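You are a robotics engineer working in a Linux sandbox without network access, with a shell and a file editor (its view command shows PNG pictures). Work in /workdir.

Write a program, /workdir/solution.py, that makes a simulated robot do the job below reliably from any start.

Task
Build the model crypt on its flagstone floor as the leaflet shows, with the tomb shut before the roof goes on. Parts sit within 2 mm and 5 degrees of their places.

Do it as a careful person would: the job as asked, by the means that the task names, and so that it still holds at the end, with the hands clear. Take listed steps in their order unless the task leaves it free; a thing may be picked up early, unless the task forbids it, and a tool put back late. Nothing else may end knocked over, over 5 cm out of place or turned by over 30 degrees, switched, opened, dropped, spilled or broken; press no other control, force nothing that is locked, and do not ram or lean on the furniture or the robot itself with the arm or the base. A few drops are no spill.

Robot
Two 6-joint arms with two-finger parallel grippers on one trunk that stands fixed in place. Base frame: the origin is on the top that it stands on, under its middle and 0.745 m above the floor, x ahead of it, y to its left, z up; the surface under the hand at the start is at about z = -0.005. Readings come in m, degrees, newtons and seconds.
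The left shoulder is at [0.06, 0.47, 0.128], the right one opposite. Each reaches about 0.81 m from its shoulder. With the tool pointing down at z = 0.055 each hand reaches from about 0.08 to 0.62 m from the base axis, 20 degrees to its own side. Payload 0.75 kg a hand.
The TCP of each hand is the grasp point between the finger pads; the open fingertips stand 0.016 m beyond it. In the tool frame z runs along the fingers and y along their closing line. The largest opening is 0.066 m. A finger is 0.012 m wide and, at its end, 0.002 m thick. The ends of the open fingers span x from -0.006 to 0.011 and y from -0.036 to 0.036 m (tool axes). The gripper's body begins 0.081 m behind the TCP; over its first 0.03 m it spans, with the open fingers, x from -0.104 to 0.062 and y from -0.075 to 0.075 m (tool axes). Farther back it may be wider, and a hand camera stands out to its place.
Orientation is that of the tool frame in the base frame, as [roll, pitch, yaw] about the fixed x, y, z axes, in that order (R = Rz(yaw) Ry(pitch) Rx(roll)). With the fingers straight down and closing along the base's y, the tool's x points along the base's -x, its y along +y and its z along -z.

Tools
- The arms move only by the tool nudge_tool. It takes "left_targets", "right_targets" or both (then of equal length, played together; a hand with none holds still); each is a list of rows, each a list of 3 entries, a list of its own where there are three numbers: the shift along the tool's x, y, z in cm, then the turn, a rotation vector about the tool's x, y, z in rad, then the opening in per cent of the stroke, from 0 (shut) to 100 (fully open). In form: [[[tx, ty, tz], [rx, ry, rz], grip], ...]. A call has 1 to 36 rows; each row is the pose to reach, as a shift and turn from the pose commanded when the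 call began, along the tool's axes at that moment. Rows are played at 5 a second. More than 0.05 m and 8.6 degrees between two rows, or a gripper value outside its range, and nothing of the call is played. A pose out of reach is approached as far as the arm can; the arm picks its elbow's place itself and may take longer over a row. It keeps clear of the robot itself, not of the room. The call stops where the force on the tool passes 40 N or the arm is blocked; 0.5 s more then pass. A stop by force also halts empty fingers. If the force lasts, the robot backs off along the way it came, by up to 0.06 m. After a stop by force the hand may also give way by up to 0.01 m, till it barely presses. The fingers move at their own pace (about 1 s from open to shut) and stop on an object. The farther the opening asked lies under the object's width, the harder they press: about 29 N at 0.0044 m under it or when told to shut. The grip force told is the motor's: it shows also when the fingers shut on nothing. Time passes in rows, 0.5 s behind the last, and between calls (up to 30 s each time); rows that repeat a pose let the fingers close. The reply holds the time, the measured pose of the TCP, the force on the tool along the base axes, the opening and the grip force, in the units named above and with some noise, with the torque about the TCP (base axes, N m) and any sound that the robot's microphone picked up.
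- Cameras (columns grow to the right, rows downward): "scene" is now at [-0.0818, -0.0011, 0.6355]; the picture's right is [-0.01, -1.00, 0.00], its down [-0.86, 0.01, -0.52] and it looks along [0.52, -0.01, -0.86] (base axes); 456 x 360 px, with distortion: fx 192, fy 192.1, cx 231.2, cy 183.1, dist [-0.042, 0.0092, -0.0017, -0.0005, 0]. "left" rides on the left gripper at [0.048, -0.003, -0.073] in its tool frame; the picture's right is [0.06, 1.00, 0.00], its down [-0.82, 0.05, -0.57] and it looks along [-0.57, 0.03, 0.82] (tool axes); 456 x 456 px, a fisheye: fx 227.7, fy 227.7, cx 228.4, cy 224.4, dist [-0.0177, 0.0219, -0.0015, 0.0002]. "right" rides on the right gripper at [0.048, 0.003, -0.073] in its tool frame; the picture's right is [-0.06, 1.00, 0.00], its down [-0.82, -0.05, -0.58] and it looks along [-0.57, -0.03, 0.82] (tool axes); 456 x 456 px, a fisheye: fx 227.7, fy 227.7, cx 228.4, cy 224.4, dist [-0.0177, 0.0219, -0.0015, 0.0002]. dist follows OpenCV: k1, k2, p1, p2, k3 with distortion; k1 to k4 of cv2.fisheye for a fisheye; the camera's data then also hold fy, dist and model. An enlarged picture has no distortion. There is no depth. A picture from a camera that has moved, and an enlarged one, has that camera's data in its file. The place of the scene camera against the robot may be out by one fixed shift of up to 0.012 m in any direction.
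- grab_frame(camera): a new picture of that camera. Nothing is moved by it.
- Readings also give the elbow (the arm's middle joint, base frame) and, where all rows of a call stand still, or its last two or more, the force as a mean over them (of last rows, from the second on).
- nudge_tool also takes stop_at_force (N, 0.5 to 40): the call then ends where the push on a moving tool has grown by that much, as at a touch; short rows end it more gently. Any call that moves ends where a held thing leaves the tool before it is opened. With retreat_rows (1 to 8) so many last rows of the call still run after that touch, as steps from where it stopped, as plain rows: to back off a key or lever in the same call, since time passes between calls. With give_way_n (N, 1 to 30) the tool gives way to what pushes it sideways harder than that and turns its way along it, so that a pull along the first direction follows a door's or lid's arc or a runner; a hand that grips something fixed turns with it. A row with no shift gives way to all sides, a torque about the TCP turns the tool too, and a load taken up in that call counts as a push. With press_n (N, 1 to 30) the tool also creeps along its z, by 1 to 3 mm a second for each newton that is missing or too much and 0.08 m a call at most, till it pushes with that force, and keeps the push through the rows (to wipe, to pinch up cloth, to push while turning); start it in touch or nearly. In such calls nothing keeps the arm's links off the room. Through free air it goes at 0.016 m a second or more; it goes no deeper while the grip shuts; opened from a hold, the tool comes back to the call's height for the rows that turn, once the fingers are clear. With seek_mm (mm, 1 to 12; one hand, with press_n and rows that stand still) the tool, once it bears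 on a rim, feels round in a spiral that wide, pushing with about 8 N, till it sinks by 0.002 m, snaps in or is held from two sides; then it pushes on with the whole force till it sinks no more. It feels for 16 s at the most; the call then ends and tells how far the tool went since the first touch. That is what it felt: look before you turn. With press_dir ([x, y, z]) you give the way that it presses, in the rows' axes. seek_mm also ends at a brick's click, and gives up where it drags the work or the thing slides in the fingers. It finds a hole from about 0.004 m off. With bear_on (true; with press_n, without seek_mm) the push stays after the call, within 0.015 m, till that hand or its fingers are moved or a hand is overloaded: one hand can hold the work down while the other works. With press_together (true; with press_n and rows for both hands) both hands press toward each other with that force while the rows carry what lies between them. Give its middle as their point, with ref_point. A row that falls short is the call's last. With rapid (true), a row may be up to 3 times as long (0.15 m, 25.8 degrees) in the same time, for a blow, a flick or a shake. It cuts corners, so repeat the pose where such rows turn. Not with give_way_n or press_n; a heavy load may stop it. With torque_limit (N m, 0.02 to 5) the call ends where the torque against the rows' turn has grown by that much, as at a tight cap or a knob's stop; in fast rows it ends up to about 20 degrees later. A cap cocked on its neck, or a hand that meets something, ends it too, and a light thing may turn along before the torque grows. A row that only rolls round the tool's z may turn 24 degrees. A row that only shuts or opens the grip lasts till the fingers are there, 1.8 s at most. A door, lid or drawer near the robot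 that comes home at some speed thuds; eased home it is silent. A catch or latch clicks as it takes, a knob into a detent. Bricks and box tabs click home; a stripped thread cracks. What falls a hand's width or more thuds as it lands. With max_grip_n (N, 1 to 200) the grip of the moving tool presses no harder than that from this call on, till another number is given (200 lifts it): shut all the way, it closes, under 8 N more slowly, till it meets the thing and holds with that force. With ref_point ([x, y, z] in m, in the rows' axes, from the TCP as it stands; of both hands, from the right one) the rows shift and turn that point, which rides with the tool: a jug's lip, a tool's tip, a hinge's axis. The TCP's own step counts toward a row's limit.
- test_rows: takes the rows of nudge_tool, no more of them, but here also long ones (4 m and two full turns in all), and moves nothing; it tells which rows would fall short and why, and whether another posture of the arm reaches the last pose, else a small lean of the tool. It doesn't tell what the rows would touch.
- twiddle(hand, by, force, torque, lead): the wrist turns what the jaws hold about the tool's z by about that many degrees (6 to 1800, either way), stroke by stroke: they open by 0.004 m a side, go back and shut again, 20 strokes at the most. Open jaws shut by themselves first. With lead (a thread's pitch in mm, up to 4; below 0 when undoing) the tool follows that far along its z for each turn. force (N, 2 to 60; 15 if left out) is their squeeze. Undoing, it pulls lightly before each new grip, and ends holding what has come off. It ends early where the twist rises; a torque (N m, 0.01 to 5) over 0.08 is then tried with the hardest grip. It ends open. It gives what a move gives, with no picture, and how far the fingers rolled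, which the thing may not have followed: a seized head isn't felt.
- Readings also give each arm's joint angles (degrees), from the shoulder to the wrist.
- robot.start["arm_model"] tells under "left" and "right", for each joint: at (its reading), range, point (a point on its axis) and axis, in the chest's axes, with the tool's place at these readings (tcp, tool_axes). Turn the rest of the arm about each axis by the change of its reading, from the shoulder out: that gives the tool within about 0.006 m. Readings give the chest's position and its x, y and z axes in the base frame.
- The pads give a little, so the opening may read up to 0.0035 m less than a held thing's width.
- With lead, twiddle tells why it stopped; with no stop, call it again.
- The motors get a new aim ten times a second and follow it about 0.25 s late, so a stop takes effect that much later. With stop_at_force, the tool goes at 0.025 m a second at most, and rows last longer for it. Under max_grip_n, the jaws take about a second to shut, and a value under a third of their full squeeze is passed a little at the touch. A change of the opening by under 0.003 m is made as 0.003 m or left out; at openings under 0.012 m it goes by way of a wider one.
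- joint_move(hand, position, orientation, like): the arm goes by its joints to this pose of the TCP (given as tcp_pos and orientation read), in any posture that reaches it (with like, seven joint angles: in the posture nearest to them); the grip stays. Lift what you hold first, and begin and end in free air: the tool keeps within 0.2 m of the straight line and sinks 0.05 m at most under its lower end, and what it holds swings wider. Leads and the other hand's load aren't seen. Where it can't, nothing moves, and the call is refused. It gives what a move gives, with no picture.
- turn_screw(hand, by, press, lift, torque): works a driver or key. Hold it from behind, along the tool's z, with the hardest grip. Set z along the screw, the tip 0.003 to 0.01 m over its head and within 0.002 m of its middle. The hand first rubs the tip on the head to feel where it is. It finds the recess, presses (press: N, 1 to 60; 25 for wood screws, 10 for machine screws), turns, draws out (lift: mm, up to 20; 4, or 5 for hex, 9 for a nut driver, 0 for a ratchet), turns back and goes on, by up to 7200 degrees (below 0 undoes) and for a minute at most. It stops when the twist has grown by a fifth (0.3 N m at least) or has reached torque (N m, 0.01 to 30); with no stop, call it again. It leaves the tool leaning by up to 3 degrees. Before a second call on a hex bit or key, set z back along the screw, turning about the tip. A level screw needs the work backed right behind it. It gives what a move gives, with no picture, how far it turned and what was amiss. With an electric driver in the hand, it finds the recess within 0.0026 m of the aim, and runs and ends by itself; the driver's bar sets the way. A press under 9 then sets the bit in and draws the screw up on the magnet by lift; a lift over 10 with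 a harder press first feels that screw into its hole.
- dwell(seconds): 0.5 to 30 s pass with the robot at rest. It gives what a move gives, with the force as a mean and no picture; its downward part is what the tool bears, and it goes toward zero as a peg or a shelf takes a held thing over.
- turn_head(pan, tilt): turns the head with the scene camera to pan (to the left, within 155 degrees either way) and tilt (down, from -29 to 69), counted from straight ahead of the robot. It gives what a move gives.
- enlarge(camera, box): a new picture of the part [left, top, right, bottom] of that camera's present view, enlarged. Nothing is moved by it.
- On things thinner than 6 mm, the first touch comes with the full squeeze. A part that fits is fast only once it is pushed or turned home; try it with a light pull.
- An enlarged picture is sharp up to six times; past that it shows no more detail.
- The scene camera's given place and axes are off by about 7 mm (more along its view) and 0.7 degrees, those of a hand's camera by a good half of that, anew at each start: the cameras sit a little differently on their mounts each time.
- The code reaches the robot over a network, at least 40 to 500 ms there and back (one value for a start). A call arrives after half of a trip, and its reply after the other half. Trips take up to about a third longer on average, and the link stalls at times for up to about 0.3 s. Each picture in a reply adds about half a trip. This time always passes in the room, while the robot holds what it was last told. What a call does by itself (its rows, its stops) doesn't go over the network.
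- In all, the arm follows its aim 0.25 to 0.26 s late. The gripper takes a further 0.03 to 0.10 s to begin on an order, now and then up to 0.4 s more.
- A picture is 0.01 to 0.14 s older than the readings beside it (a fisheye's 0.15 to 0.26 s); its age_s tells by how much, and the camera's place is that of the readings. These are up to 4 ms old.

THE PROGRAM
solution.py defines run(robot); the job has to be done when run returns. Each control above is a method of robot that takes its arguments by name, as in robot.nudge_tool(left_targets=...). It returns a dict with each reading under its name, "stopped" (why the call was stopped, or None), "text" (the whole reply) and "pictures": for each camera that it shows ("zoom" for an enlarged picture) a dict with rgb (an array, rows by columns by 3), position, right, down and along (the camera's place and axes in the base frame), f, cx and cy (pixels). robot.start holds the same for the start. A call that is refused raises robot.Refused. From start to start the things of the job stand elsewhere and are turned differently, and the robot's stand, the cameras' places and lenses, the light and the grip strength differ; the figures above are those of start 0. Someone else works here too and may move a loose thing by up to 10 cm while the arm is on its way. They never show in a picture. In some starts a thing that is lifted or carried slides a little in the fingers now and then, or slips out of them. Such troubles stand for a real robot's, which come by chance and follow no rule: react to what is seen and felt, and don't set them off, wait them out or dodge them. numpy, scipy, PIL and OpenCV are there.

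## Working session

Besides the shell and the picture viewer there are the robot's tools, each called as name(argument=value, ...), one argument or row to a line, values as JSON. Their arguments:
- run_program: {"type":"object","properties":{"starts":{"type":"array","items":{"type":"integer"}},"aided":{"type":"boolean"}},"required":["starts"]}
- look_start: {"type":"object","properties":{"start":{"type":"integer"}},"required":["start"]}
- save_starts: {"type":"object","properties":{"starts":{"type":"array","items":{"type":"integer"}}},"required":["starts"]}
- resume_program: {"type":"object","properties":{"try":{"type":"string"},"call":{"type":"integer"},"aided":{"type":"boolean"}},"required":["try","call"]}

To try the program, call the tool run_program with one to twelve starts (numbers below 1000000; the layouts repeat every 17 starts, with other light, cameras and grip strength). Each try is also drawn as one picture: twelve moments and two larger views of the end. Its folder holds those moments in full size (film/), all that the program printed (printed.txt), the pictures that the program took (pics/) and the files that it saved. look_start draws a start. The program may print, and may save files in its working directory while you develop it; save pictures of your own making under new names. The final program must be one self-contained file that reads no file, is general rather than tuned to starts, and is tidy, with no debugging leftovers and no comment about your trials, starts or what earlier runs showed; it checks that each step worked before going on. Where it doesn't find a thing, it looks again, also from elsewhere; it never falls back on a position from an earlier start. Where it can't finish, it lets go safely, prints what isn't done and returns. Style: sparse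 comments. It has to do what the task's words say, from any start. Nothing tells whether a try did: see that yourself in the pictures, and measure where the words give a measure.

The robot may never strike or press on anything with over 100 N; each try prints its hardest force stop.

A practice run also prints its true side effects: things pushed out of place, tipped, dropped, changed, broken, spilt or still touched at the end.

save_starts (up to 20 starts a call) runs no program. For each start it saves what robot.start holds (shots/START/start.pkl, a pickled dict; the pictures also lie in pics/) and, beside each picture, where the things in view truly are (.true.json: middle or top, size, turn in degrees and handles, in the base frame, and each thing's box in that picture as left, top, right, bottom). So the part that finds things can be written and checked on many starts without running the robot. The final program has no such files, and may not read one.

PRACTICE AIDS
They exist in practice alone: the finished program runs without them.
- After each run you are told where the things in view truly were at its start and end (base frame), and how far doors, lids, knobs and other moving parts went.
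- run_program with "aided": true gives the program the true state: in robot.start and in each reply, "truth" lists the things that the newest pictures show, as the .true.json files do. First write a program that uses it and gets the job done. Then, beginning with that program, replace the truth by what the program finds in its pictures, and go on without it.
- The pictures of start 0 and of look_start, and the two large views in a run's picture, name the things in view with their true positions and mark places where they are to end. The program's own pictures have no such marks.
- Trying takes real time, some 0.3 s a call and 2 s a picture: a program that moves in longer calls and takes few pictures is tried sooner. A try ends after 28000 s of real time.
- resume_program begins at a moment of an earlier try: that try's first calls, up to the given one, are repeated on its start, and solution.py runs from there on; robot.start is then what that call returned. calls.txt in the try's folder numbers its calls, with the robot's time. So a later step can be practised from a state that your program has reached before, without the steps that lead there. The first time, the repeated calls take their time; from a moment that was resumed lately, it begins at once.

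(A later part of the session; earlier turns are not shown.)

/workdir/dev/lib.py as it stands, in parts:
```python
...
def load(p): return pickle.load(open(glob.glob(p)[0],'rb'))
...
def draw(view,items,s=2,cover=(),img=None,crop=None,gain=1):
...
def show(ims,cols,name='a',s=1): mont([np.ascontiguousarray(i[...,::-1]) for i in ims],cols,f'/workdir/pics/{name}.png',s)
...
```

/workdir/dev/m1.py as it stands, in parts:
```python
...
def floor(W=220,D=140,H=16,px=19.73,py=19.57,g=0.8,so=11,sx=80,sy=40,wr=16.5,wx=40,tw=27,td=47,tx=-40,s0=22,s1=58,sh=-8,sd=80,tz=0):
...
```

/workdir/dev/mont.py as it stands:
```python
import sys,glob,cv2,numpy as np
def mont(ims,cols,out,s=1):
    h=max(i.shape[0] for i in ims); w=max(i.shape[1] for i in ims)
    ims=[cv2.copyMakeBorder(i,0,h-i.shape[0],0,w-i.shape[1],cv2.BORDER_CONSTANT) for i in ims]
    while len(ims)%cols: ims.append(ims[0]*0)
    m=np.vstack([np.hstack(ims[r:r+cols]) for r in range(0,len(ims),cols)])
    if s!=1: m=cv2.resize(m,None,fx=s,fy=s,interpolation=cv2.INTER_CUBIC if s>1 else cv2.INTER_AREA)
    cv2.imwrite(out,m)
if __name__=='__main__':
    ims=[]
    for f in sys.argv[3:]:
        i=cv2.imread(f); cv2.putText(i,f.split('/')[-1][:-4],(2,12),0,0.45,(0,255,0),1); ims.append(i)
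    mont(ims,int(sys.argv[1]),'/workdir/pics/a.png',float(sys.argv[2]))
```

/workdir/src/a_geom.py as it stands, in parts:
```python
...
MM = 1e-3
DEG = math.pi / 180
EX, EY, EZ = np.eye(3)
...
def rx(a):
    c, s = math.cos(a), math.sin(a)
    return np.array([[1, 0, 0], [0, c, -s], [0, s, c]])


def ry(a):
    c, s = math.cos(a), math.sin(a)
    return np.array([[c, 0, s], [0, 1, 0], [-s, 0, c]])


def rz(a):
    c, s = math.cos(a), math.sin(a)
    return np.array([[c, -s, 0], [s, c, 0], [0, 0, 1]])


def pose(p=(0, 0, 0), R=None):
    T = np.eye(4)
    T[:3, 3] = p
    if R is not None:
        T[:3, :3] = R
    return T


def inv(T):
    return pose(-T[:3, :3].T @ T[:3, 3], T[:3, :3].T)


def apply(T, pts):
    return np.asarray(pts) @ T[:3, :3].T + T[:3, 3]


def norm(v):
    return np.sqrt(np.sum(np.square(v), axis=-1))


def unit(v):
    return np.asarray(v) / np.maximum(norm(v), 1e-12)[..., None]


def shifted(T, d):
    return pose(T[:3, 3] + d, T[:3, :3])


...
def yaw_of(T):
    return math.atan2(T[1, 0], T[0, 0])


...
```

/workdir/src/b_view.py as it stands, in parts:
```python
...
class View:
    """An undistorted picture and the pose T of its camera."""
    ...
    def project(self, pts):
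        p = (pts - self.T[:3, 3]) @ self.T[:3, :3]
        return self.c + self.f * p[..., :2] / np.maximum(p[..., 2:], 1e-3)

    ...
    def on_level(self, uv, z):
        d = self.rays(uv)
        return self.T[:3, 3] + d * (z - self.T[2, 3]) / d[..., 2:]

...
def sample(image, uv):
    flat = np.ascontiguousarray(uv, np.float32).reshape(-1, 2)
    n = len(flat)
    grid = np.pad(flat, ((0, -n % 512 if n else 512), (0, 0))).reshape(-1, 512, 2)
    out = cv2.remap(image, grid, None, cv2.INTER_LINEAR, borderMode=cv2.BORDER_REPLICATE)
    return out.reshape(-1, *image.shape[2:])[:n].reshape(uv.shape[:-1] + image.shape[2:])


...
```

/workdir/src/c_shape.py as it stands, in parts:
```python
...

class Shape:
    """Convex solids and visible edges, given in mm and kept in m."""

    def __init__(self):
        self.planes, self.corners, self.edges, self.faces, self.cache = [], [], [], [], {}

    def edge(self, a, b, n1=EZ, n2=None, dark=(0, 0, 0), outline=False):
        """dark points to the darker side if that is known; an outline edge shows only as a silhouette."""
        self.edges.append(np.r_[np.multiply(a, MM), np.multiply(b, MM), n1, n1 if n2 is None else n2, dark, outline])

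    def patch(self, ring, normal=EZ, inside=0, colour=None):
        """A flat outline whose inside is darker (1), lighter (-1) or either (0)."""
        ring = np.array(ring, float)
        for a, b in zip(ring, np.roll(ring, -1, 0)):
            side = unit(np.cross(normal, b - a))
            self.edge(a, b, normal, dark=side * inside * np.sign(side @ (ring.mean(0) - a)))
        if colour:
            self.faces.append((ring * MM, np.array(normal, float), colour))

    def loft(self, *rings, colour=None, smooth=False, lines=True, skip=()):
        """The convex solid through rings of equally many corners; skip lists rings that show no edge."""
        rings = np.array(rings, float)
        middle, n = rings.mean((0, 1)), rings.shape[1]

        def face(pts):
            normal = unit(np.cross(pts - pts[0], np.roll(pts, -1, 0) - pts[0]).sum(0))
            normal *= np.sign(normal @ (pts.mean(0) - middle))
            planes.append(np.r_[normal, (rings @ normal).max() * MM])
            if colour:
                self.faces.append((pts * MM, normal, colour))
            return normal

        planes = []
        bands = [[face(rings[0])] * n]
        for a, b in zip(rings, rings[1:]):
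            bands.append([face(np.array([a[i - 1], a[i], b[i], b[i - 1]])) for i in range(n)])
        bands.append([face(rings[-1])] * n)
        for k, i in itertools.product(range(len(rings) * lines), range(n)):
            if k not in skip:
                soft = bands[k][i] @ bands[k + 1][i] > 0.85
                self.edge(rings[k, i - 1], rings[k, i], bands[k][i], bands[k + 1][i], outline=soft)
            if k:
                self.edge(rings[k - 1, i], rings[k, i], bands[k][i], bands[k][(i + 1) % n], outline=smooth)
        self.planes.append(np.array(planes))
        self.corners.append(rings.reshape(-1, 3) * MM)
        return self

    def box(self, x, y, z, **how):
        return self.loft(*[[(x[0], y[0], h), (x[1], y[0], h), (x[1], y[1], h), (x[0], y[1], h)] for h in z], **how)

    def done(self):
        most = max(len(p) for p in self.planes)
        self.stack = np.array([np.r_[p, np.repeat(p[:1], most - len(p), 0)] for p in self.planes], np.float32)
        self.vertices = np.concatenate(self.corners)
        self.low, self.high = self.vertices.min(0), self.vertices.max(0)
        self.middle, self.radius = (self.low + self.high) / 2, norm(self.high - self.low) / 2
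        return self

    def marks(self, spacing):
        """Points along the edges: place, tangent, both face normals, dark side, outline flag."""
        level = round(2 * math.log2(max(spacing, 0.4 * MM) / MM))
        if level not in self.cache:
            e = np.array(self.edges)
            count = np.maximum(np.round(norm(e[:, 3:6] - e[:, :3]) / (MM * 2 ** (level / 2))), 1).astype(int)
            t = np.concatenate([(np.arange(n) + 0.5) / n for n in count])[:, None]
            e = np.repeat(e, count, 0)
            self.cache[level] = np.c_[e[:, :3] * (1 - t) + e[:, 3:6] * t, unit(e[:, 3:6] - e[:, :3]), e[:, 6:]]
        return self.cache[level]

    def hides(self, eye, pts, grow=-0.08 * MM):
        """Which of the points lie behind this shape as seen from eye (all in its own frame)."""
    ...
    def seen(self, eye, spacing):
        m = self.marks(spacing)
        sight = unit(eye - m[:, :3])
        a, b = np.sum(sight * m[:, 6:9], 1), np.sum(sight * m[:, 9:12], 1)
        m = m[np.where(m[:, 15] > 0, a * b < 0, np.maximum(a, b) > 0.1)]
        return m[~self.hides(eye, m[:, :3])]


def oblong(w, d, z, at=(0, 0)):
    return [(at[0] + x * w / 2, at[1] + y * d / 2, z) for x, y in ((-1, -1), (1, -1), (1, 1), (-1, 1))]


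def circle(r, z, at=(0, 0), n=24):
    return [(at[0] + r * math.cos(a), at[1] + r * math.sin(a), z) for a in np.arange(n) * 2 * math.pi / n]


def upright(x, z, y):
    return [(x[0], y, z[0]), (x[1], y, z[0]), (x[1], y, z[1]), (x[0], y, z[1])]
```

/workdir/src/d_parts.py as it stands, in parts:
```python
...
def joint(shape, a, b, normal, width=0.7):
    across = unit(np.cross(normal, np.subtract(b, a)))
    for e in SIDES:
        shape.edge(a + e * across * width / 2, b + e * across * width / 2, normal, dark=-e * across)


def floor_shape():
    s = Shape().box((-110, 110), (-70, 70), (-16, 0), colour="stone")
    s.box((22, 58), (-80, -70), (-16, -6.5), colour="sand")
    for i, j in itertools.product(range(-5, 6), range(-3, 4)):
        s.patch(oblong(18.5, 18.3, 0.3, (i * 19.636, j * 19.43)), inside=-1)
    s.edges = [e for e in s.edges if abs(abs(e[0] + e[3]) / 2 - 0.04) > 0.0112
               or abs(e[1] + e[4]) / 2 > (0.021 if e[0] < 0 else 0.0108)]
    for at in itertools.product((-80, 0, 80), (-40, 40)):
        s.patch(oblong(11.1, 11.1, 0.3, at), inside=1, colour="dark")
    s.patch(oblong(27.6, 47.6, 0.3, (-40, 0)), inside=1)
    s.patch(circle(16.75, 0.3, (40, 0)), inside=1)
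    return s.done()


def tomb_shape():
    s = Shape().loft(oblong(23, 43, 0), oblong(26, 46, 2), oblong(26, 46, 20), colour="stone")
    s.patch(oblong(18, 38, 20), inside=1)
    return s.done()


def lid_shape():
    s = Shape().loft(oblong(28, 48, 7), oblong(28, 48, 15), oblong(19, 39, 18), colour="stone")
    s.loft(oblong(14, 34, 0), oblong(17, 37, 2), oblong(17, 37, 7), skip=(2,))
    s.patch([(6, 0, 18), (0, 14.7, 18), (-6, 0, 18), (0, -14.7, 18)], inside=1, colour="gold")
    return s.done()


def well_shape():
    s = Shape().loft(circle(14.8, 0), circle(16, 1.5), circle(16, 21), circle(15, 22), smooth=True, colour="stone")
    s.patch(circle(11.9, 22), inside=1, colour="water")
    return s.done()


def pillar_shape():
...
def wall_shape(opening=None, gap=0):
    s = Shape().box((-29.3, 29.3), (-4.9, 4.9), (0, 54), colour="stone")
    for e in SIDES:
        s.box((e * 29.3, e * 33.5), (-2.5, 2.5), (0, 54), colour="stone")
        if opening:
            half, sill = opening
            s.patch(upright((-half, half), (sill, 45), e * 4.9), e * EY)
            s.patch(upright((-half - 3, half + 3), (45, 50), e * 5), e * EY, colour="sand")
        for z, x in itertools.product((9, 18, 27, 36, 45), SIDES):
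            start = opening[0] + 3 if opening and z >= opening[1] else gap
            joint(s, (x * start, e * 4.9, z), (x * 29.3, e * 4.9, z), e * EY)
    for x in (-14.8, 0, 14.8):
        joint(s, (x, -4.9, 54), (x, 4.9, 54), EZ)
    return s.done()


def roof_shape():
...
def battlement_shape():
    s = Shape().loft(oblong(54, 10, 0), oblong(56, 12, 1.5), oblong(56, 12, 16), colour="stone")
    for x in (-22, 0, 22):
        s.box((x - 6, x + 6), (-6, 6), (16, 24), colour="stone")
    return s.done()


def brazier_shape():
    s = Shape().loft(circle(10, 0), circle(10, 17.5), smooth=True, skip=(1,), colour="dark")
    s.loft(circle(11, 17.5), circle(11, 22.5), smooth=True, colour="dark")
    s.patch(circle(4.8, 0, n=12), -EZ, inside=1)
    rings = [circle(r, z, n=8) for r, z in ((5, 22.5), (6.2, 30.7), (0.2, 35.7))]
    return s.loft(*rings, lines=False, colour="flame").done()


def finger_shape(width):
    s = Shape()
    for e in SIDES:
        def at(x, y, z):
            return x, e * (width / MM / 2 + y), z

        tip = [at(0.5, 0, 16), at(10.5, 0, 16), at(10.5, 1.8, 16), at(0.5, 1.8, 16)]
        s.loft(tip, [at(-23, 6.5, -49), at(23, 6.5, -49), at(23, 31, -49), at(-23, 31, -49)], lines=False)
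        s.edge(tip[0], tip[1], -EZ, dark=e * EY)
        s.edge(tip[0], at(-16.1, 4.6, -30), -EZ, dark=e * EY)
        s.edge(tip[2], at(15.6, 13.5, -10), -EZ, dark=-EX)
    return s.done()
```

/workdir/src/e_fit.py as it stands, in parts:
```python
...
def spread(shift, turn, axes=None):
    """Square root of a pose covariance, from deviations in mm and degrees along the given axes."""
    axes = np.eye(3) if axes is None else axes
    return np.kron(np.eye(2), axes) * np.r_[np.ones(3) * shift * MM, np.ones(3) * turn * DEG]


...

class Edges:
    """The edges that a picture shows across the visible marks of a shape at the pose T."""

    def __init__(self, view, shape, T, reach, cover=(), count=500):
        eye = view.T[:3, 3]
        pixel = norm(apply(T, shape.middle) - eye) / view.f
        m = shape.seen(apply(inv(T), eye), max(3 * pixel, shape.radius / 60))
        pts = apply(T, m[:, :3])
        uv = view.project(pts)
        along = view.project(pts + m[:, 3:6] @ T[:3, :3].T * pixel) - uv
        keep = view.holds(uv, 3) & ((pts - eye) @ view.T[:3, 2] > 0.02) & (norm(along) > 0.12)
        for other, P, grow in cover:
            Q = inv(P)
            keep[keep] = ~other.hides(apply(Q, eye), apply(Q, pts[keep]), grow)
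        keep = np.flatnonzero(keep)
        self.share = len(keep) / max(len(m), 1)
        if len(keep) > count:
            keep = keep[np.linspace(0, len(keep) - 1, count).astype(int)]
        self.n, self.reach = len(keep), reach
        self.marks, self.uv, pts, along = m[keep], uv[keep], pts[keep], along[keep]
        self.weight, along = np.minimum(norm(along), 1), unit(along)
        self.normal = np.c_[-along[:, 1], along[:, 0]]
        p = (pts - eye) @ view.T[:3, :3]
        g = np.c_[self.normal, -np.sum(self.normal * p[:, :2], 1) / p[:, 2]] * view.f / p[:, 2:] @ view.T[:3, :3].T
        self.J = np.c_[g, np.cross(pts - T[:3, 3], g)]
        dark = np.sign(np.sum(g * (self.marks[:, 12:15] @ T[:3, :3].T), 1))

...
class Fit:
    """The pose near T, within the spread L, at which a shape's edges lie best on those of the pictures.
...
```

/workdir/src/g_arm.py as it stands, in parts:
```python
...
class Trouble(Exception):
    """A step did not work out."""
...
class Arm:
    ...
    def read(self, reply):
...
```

View /workdir/pics/a.png

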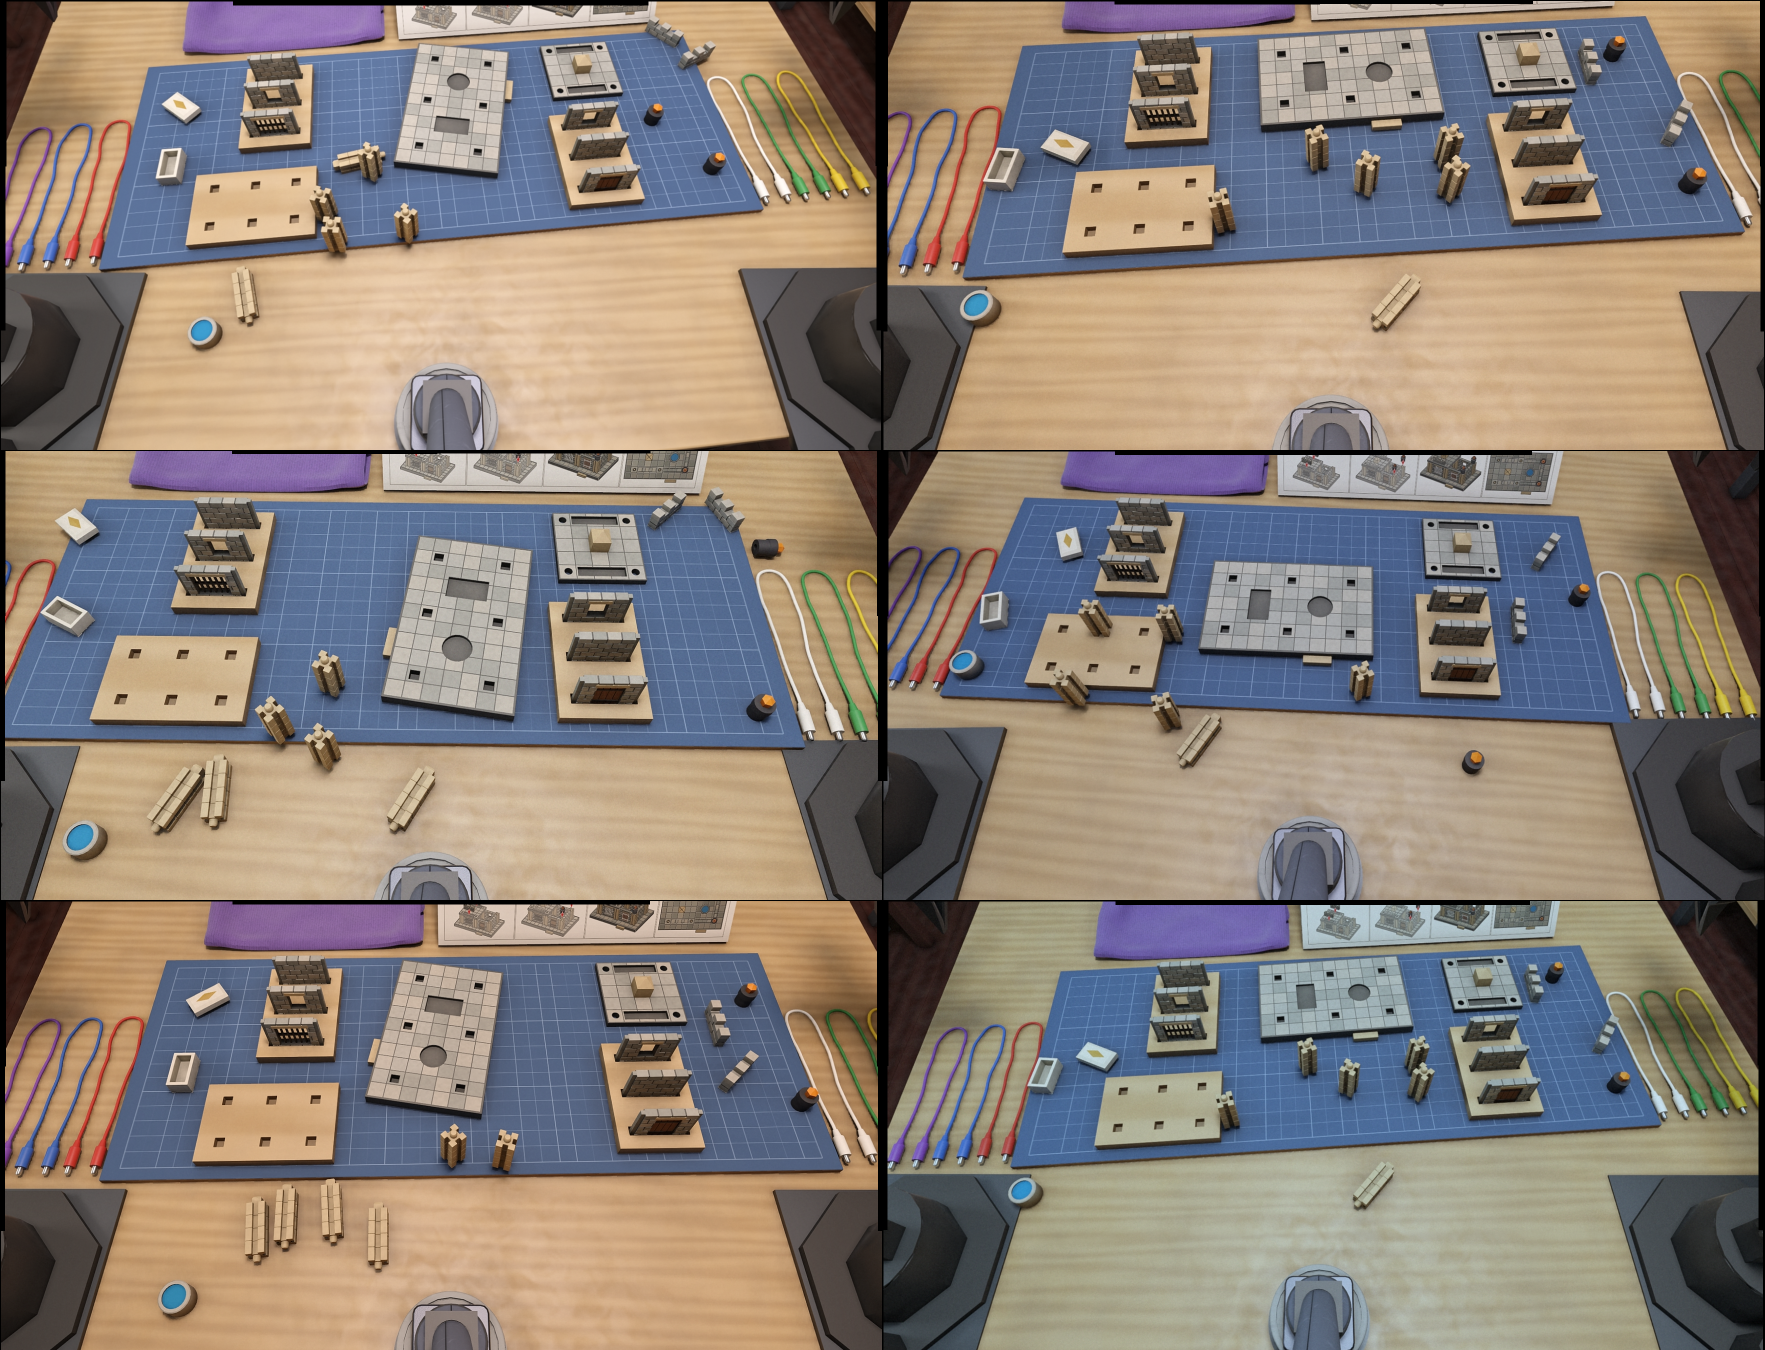

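```bash
cd /workdir && python3 - <<'EOF'
s=open('src/c_shape.py').read()
s=s.replace('''    def edge(self, a, b, n1=EZ, n2=None, dark=(0, 0, 0), outline=False):
        """dark points to the darker side if that is known; an outline edge shows only as a silhouette."""
        self.edges.append(np.r_[np.multiply(a, MM), np.multiply(b, MM), n1, n1 if n2 is None else n2, dark, outline])

    def patch(self, ring, normal=EZ, inside=0, colour=None):''','''    def edge(self, a, b, n1=EZ, n2=None, dark=(0, 0, 0), style=CREASE):
        """dark points to the darker side if that is known."""
        self.edges.append(np.r_[np.multiply(a, MM), np.multiply(b, MM), n1, n1 if n2 is None else n2, dark, style])

    def patch(self, ring, normal=EZ, inside=0, colour=None, style=CREASE):''')
s=s.replace("self.edge(a, b, normal, dark=side * inside * np.sign(side @ (ring.mean(0) - a)))","self.edge(a, b, normal, dark=side * inside * np.sign(side @ (ring.mean(0) - a)), style=style)")
s=s.replace('''            self.faces.append((ring * MM, np.array(normal, float), colour))
''','''            self.paint(ring, normal, colour)

    def paint(self, ring, normal, colour):
        """Spreads spots of a colour over a face, in place of those that were there."""
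        sides = np.roll(ring, -1, 0) - ring
        inward = unit(np.cross(normal, sides))
        inward *= np.sign(np.sum(inward * (ring.mean(0) - ring), 1))[:, None]

        def depth(pts):
            return (pts @ inward.T - np.sum(inward * ring, 1)).min(1) - 3 * np.abs((pts - ring[0]) @ normal)

        reach = norm(ring - ring.mean(0)).max()
        steps = np.arange(-12, 13) * max(2.5, reach / 12)
        u = unit(sides[np.argmax(norm(sides))])
        pts = (ring.mean(0) + steps[:, None, None] * u + steps[:, None] * np.cross(normal, u)).reshape(-1, 3)
        pts = pts[depth(pts) > 0.9]
        fresh = np.c_[pts * MM, np.tile(np.r_[normal, COLOURS.index(colour)], (len(pts), 1))]
        self.spots = np.r_[self.spots[depth(self.spots[:, :3] / MM) < -1.5], fresh]
''')
s=s.replace("self.faces.append((pts * MM, normal, colour))","self.paint(pts, normal, colour)")
s=s.replace("self.planes, self.corners, self.edges, self.faces, self.cache = [], [], [], [], {}","self.planes, self.corners, self.edges, self.spots, self.cache = [], [], [], np.zeros((0, 7)), {}")
s=s.replace("outline=soft)","style=OUTLINE * soft)").replace("outline=smooth)","style=OUTLINE * smooth)").replace("dark side, outline flag","dark side, style").replace("m[:, 15] > 0","m[:, 15] == OUTLINE")
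s=s.replace("class Shape:","FINE, CREASE, OUTLINE = -1, 0, 1\nCOLOURS = (\"stone\", \"sand\", \"dark\", \"flame\", \"water\", \"gold\", \"mat\", \"any\")\n\n\nclass Shape:")
s=s.replace('''        most = max(len(p) for p in self.planes)
        self.stack = np.array([np.r_[p, np.repeat(p[:1], most - len(p), 0)] for p in self.planes], np.float32)
''','')
s=s.replace('''        return m[~self.hides(eye, m[:, :3])]
''','''        return m[~self.hides(eye, m[:, :3])]

    def spots_seen(self, eye):
        s = self.spots[np.sum(unit(eye - self.spots[:, :3]) * self.spots[:, 3:6], 1) > 0.25]
        return s[~self.hides(eye, s[:, :3])]

    def sketch(self, eye):
        """A few main marks and spots that show from about there."""
        key = tuple(np.round(5 * unit(eye)))
        if key not in self.cache:
            marks, spots = self.seen(eye, self.radius / 14), self.spots_seen(eye)
            spots = spots[np.argsort(spots[:, 6], kind="stable")]
            self.cache[key] = thinned(marks[marks[:, 15] != FINE], 90), thinned(spots, 45)
        return self.cache[key]


def thinned(rows, count):
    return rows[np.linspace(0, len(rows) - 1, min(count, len(rows))).astype(int)]
''')
open('src/c_shape.py','w').write(s)
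s=open('src/e_fit.py').read()
s=s.replace('''        for other, P, grow in cover:
            Q = inv(P)
            keep[keep] = ~other.hides(apply(Q, eye), apply(Q, pts[keep]), grow)
        keep = np.flatnonzero(keep)
        self.share = len(keep) / max(len(m), 1)
        if len(keep) > count:
            keep = keep[np.linspace(0, len(keep) - 1, count).astype(int)]
''','''        keep[keep] = ~covered(eye, pts[keep], cover)
        self.share = keep.sum() / max(len(m), 1)
        keep = thinned(np.flatnonzero(keep), count)
''')
s=s.replace('''class Edges:''','''def covered(eye, pts, cover):
    """Which points are hidden by the cover, a list of shapes with their poses and margins."""
    hidden = np.zeros(len(pts), bool)
    if len(pts):
        axis = unit(pts.mean(0) - eye)
        cone = math.acos(min((unit(pts - eye) @ axis).min(), 1))
        for shape, T, grow in cover:
            d = apply(T, shape.middle) - eye
            far = math.sqrt(d @ d)
            if d @ axis > far * math.cos(cone + math.asin(min(1.1 * shape.radius / far, 1))):
                hidden |= shape.hides((eye - T[:3, 3]) @ T[:3, :3], (pts - T[:3, 3]) @ T[:3, :3], grow)
    return hidden


class Edges:''')
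open('src/e_fit.py','w').write(s)
s=open('src/d_parts.py').read()
s=s.replace("normal, dark=-e * across)","normal, dark=-e * across, style=FINE)").replace("inside=-1)","inside=-1, style=FINE)")
s=s.replace("s.patch(upright((-half, half), (sill, 45), e * 4.9), e * EY)","s.patch(upright((-half, half), (sill, 45), e * 4.9), e * EY, colour=\"any\")")
s=s.replace('s.box((e * 29.3, e * 33.5), (-2.5, 2.5), (0, 54), colour="stone")','s.loft(oblong(2.7, 2.5, 0, (e * 30.65, 0)), *[oblong(4.2, 5, z, (e * 31.4, 0)) for z in (4, 54)], colour="stone")')
s=s.replace('''def finger_shape''','''def rack_shape(size, hole, places):
    s = Shape().loft(oblong(*size, 0), oblong(*size, 14), colour="sand")
    for at in places:
        s.patch(oblong(*hole, 14, at), inside=1)
    return s.done()


def finger_shape''')
open('src/d_parts.py','w').write(s)
EOF
cat > src/d_parts2.py <<'EOF'


UP = np.eye(3)
ON_SIDE, ON_END, ON_TOP = rx(math.pi / 2), ry(math.pi / 2), rx(math.pi)


class Kind:
    """A sort of thing.

    fold: how often it repeats in a turn about z. rests: how it can lie. twin: a pose that looks much alike.
    hollows: sockets and slots as x, y, half length, half width and bottom in mm.
    """

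    def __init__(self, name, shape, count, fold, rests=(UP,), twin=None, hollows=None):
        self.name, self.shape, self.count, self.fold = name, shape, count, fold
        self.rests, self.twin, self.hollows = rests, twin, hollows
        self.turns = [pose(R=rz(2 * math.pi * k / fold)) for k in range(fold)]


SOCKETS = list(itertools.product((-80, 0, 80), (-40, 40)))
RACK_SOCKETS = list(itertools.product((-52, 0, 52), (-27.5, 27.5)))
RACK_SLOTS = [(0, -50), (0, 0), (0, 50)]
ROUND = 24

FLOOR = Kind("floor", floor_shape(), 1, 1, twin=pose(R=rz(math.pi)), hollows=[(*at, 8, 8, -7) for at in SOCKETS])
PILLAR_RACK = Kind("pillar rack", rack_shape((156, 100), (12, 12), RACK_SOCKETS), 1, 2,
                   hollows=[(*at, 9, 9, 7) for at in RACK_SOCKETS])
WALL_RACK = Kind("wall rack", rack_shape((96, 145), (69, 12), ()), 2, 2,
                 hollows=[(*at, 38, 9, 6) for at in RACK_SLOTS])
TOMB = Kind("tomb", tomb_shape(), 1, 2, (UP, ON_SIDE, ON_END, ON_TOP))
LID = Kind("lid", lid_shape(), 1, 2, (UP, ON_SIDE, ON_END, ON_TOP))
WELL = Kind("well", well_shape(), 1, ROUND, (UP, ON_SIDE, ON_TOP))
PILLAR = Kind("pillar", pillar_shape(), 6, 4, (UP, ON_SIDE), pose((0, 0, 0.056), ON_TOP))
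WALL = Kind("wall", wall_shape(gap=21), 6, 2, (UP, ON_SIDE))
ROOF = Kind("roof", roof_shape(), 1, 2, twin=pose(R=rz(math.pi / 2)))
BATTLEMENT = Kind("battlement", battlement_shape(), 2, 2, (UP, ON_SIDE, ON_TOP))
BRAZIER = Kind("brazier", brazier_shape(), 2, ROUND, (UP, ON_SIDE))
KINDS = (FLOOR, PILLAR_RACK, WALL_RACK, ROOF, WALL, BATTLEMENT, TOMB, LID, WELL, BRAZIER, PILLAR)


class Thing:
    def __init__(self, kind, T, score=0.0):
        self.kind, self.shape, self.name, self.T, self.score = kind, kind.shape, kind.name, T, score

    @property
    def middle(self):
        return apply(self.T, self.shape.middle)
EOF
cat > src/f_survey.py <<'EOF'


# ---------------------------------------------------------------- finding things

TABLE, MAT = -0.005, 0.004


def between(x, low, high, soft=0.05):
    return np.clip(np.minimum(x - low, high - x) / (2 * soft) + 0.5, 0, 1)


def cover_of(things):
    return [(t.shape, t.T, -1.5 * MM if t.kind.hollows else 0) for t in things]


class Overview:
    """A picture of the bench, with how well each pixel matches each colour."""

    def __init__(self, view):
        self.view, self.levels = view, {}
        grid = np.mgrid[0.08:0.48:0.005, -0.33:0.33:0.005, 0:1].reshape(3, -1).T
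        probe = sample(view.soft, view.project(grid)) + 1
        probe = probe[np.argsort(probe[:, 0] / probe[:, 2])]
        mat, wood = (np.median(part, 0) for part in np.array_split(probe, 4)[::3])
        light = np.log(view.soft / np.sqrt(mat * wood) + 0.1)
        warm, green = light[..., 0] - light[..., 2], light[..., 1] - (light[..., 0] + light[..., 2]) / 2
        plain = between(green, -0.12, 0.2)
        self.warm = warm
        self.colours = np.stack([
            between(warm, -0.2, 0.29) * plain, between(warm, 0.29, 1.05) * plain,
            between(light[..., 1], -9, -0.35, 0.1) * between(warm, -0.36, 0.45), between(warm, 0.8, 9),
            between(warm, -9, -0.65), between(warm, 0.45, 9), between(warm, -0.7, -0.2) * plain,
            np.full_like(warm, 0.8)], -1)

    def level(self, scale):
        """Edge strength in eight directions and the colour maps, at 1 / scale of the size."""
        if scale not in self.levels:
            def small(image):
                return cv2.resize(image, None, fx=1 / scale, fy=1 / scale, interpolation=cv2.INTER_AREA)

            image = small(self.view.soft)
            gx, gy = (cv2.Scharr(image, -1, i, 1 - i, scale=1 / 32) for i in (1, 0))
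            xx, yy, xy = (gx * gx).sum(2), (gy * gy).sum(2), (gx * gy).sum(2)
            power, angle = np.hypot(xx - yy, 2 * xy), np.arctan2(2 * xy, xx - yy) / 2
            maps = [power / (power + 150) * np.sin(angle - k * math.pi / 8) ** 10 for k in range(8)]
            maps = [0.35 * m + 0.65 * cv2.dilate(m, np.ones((3, 3))) for m in maps]
            self.levels[scale] = np.array(maps + [small(self.colours[..., k]) for k in range(len(COLOURS))])
        return self.levels[scale]

    def hues(self, shape, T, cover=()):
        """How well the picture has the colours of the shape at T."""
        eye = self.view.T[:3, 3]
        spots = shape.spots_seen(apply(inv(T), eye))
        spots = spots[~covered(eye, apply(T, spots[:, :3]), cover)]
        u, v = np.clip(self.view.project(apply(T, spots[:, :3])).round(), 0, self.view.size - 1).astype(int).T
        colour = spots[:, 6].astype(int)
        weight = (1.5 + spots[:, 3:6] @ T[2, :3]) / np.sqrt(np.bincount(colour, minlength=1))[colour]
        return weight @ self.colours[v, u, colour] / (weight.sum() + 1e-9)

    def guesses(self, shape, turns, free, count):
        """The poses, with one of the given orientations, at which the shape matches the free pixels best."""
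        view, eye, pad = self.view, self.view.T[:3, 3], 48
        scale = 2 ** (round(2 * math.log2(max(shape.radius * view.f / 0.75 / 20, 1.4))) / 2)
        maps = self.level(scale)
        free = cv2.resize(free, maps.shape[:0:-1], interpolation=cv2.INTER_AREA)
        main = maps[8 + np.bincount(shape.spots[:, 6].astype(int)).argmax()] * free
        busy = maps[:8].max(0) * cv2.erode(free, np.ones((3, 3))) * cv2.dilate(main, np.ones((3, 3)))
        worth = (cv2.blur(main, (11, 11)) > 0.3) & (cv2.blur(busy, (31, 31)) > 0.06)
        worth &= np.indices(worth.shape).sum(0) % 2 == 0
        maps = np.pad(maps * free + 0.4 * (1 - free), ((0, 0), (pad, pad), (pad, pad)))
        strides = np.array(maps.strides) // maps.itemsize
        pixels, found = np.argwhere(worth), []
        cells = pixels // 24 @ (1000, 1)
        for cell in np.unique(cells):
            vu = pixels[cells == cell]
            centres = view.on_level((vu[:, ::-1] + 0.5) * scale - 0.5, MAT + 0.012)
            centre, base = centres.mean(0), (vu + pad) @ strides[1:]
            origin = view.project(centre)
            for R in turns:
                marks, spots = shape.sketch((eye - centre) @ R + shape.middle)
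                n = len(marks)
                local = np.concatenate([marks[:, :3] + MM * marks[:, 3:6], marks[:, :3], spots[:, :3]])
                uv = (view.project((local - shape.middle) @ R.T + centre) - origin) / scale
                along = uv[:n] - uv[n:2 * n]
                layer = np.r_[np.round(np.arctan2(along[:, 1], along[:, 0]) * 8 / math.pi) % 8, 8 + spots[:, 6]]
                index = (layer * strides[0] + np.clip(uv[n:].round(), -pad, pad) @ strides[:0:-1]).astype(int)
                values, weight = maps.ravel()[index[:, None] + base], norm(along)
                score = weight @ values[:n] / weight.sum() * values[n:].mean(0)
                found.append((score.max(), centres[score.argmax()], R))
        best = []
        for score, p, R in sorted(found, key=lambda f: -f[0])[:3000]:
            near = [Q for q, Q in best if norm(p - q) < 0.4 * shape.radius]
            if score > 0.2 and len(best) < count and len(near) < 3 and all(np.sum(Q * R) < 2.75 for Q in near):
                best.append((p, R))
        return [pose(p - R @ shape.middle, R) for p, R in best]

    def outline(self, mask, shape, T, value=0):
        for corners in shape.corners:
            cv2.fillConvexPoly(mask, cv2.convexHull(self.view.project(apply(T, corners)).round().astype(int)), value)


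def orientations(kind, leaning):
    """The ways in which a thing rests on a level top, or all ways."""
    rests = kind.rests
    if leaning:
        rests = [rx(tilt * DEG) @ rz(roll * DEG) for tilt in range(15, 180, 15)
                 for roll in range(0, 360 // kind.fold, 30)]
    return [rz(yaw * DEG) @ R for R in rests
            for yaw in np.arange(0, 360 / (kind.fold if abs(R[2, 2]) > 0.99 else 1), 12 if leaning else 7.5)]


class Bench:
    """What lies where. The frame is the scene camera's, set level and to height by the crypt's floor."""

    def __init__(self):
        self.things, self.fix, self.mat, self.mat_half = [], np.eye(4), np.eye(4), np.ones(2)

    def of(self, kind):
        return [t for t in self.things if t.kind is kind]

    def ground(self, pts):
        on_mat = np.all(np.abs(apply(inv(self.mat), pts)[:, :2]) < self.mat_half, 1)
        z = np.where(on_mat, MAT, TABLE)
        for t in self.things:
            if t.kind.hollows:
                p, corners = apply(inv(t.T), pts)[:, :2], t.shape.corners[0]
                top = np.full(len(p), corners[:, 2].max())
                for hollow in np.array(t.kind.hollows) * MM:
                    top[np.all(np.abs(p - hollow[:2]) < hollow[2:4], 1)] = hollow[4]
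                z = np.where(np.all(np.abs(p) < corners.max(0)[:2] - MM, 1), t.T[2, 3] + top, z)
        return z

    def grounded(self, shape, T, eye):
        """T slid along the line of sight until the shape rests on what is below it."""
        ray = eye - apply(T, shape.middle)
        ray /= ray[2]
        pts = apply(T, shape.vertices)
        lifts = TABLE - pts[:, 2].min() + np.arange(0, 30) * MM
        pts = (pts + lifts[:, None, None] * ray).reshape(-1, 3)
        clear = (pts[:, 2] - self.ground(pts)).reshape(len(lifts), -1).min(1) > -0.5 * MM
        return shifted(T, ray * lifts[np.argmax(clear)])

    def refit(self, over, kind, T, others):
        eye, best = over.view.T[:3, 3], Thing(kind, T)
        sights = [(over.view, cover_of(others))]
        tilt = 0.2 if kind.hollows else 4
        size = max(2.5, kind.shape.radius / MM / 20)
        for twin in [np.eye(4)] + [kind.twin] * (kind.twin is not None):
            T = self.grounded(kind.shape, T @ twin, eye)
            fit = Fit(kind.shape, T, spread((size, size, 1), (tilt, tilt, 4)), sights)
            T = self.grounded(kind.shape, fit.T, eye)
            score = fit.score * over.hues(kind.shape, T, sights[0][1]) * min(1, 0.4 + fit.share)
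            if score > best.score:
                best = Thing(kind, T, score)
                best.why = (fit.score, fit.share)
            if score < 0.15:
                break
        return best

    def find_mat(self, over):
        mask = cv2.morphologyEx((over.colours[..., COLOURS.index("mat")] > 0.5).astype(np.uint8),
                                cv2.MORPH_CLOSE, np.ones((5, 5)))
        mask = cv2.morphologyEx(mask, cv2.MORPH_OPEN, np.ones((15, 15)))
        _, labels, stats, _ = cv2.connectedComponentsWithStats(mask)
        areas = stats[1:, cv2.CC_STAT_AREA]
        uv = np.argwhere(np.isin(labels, 1 + np.flatnonzero(areas > 0.15 * areas.max())))[::3, ::-1]
        centre, size, angle = cv2.minAreaRect(over.view.on_level(uv, MAT)[:, :2].astype(np.float32))
        quarters = round(angle / 90)
        self.mat = pose((*centre, MAT), rz((angle - 90 * quarters) * DEG))
        self.mat_half = np.roll(size, quarters) / 2

    def free_pixels(self, over):
        uv = np.indices(over.view.size[::-1] // 4)[::-1].transpose(1, 2, 0) * 4 + 1.5
        p = over.view.on_level(uv, MAT)
        m = apply(inv(self.mat), p)
        mast = (p[..., 0] < 0.055) & (np.abs(p[..., 1]) < 0.055)
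        leaflet = (m[..., 0] > self.mat_half[0] + 0.05) & (np.abs(m[..., 1] + 0.17) < 0.21)
        trunk = np.hypot(p[..., 0] - 0.06, np.abs(p[..., 1]) - 0.47) < 0.1
        free = cv2.resize((~(mast | leaflet | trunk)).astype(np.float32), tuple(over.view.size))
        for t in self.things:
            if not t.kind.hollows:
                over.outline(free, t.shape, t.T)
        return free

    def search(self, over, kinds, leaning, least):
        """Adds the things of these kinds that are missing and match the picture well enough."""
        def missing(kind):
            return kind.count - len(self.of(kind))

        def clash(a, b):
            pts = thinned(a.shape.spots, 200)
            pts = apply(inv(b.T) @ a.T, pts[:, :3] - 2 * MM * pts[:, 3:6])
            eye = apply(inv(b.T), over.view.T[:3, 3])
            return np.mean(b.shape.hides(eye, pts + 0.012 * unit(pts - eye))) > 0.45

        free, level = self.free_pixels(over), bool(kinds[0].hollows)
        found = [self.refit(over, kind, T, self.things) for kind in kinds if missing(kind)
                 for T in over.guesses(kind.shape, orientations(kind, leaning), free, 5 + 4 * missing(kind))]
        self.rest = []
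        while found:
            new = found.pop(int(np.argmax([t.score for t in found])))
            peers = [t for t in self.things if bool(t.kind.hollows) == level]
            if not any(clash(new, t) and clash(t, new) or clash(new, t) and t.kind is not new.kind for t in peers):
                if new.score > least and missing(new.kind):
                    self.things.append(new)
                    found = [t if level or norm(t.middle - new.middle) > 0.07 or clash(t, new) else
                             self.refit(over, t.kind, t.T, self.things) for t in found]
                else:
                    self.rest.append(new)

    def level(self, over):
        """Finds the floor and sets the frame by it."""
        view = over.view
        eye, fits = view.T[:3, 3], []
        for T in over.guesses(FLOOR.shape, orientations(FLOOR, False), self.free_pixels(over), 4):
            L = np.c_[spread(5, (0.6, 0.6, 3)), np.r_[0.012 * unit(eye - T[:3, 3]), 0, 0, 0]]
            fits += [Fit(FLOOR.shape, T @ pose(R=rz(turn * DEG)), L, [(view, ())]) for turn in (-3, 3, 177, 183)]
        if not fits or max(f.score for f in fits) < 0.45:
            raise Trouble("the floor is not in sight")
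        T = Fit(FLOOR.shape, max(fits, key=lambda f: f.score).T, spread(20, 2), [(view, ())], False).T
        true = pose(view.on_level(view.project(T[:3, 3]), MAT + 0.016), rz(yaw_of(T)))
        self.fix = true @ inv(T)
        view.T = self.fix @ view.T
        self.things.append(Thing(FLOOR, true, 1))
        self.find_mat(over)
EOF
cat > dev/d1.py <<'EOF'
from lib import *
D=load('ov.pkl'); ims=[]; out={}
for d in D:
    if sys.argv[1:] and d['name'] not in sys.argv[1:]: continue
    t0=time.time(); b=Bench(); o=Overview(View(d['pic'])); b.level(o); t1=time.time()
    b.search(o,KINDS[1:3],False,.2); t2=time.time(); b.search(o,KINDS[3:],False,.3); rest=b.rest[:3]
    b.search(o,KINDS[3:],True,.3)
    t=d['truth'][0]; C=b.things[0].T@inv(pose(t['centre'],rz(t['yaw']*DEG))@pose([0,.005,.008]))
    e=np.array([min((x.middle-apply(C,t['centre']) for x in b.things),key=norm)/MM for t in d['truth'][1:]])
    print(d['name'],len(b.things),'t %.0f %.0f %.0f'%(t1-t0,t2-t1,time.time()-t2),' '.join('%s %.2f'%(k.name[:3]+k.name[-1],min([x.score for x in b.of(k)]+[9])) for k in KINDS[1:]),'|',[(x.name[:4],round(float(x.score),2)) for x in rest],np.abs(e).max(0).round(1))
    ims.append(draw(o.view,[(x.shape,x.T) for x in b.things],1)[:800]); out[d['name']]=(o.view.T,b.mat,b.mat_half,[(x.name,x.T) for x in b.things])
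if len(ims)>10: pickle.dump(out,open('det.pkl','wb'))
else: show(ims,1)
EOF
cd dev; rm -f ../pics/a.png; OMP_NUM_THREADS=1 python3 d1.py 115 104
```

```text
104 24 t 1 1 26 pilk 0.76 walk 0.57 roof 0.60 wall 0.37 batt 0.56 tomb 0.75 lidd 0.61 well 0.59 brar 0.60 pilr 0.33 | [('tomb', 0.64), ('tomb', 0.62), ('tomb', 0.61)] [51.4 35.8 25.8]
115 22 t 1 1 27 pilk 0.62 walk 0.57 roof 0.70 wall 0.40 batt 0.58 tomb 0.79 lidd 0.66 well 0.62 brar 9.00 pilr 0.51 | [('tomb', 0.76), ('tomb', 0.71), ('tomb', 0.7)] [92.5 70.5 32. ]
```

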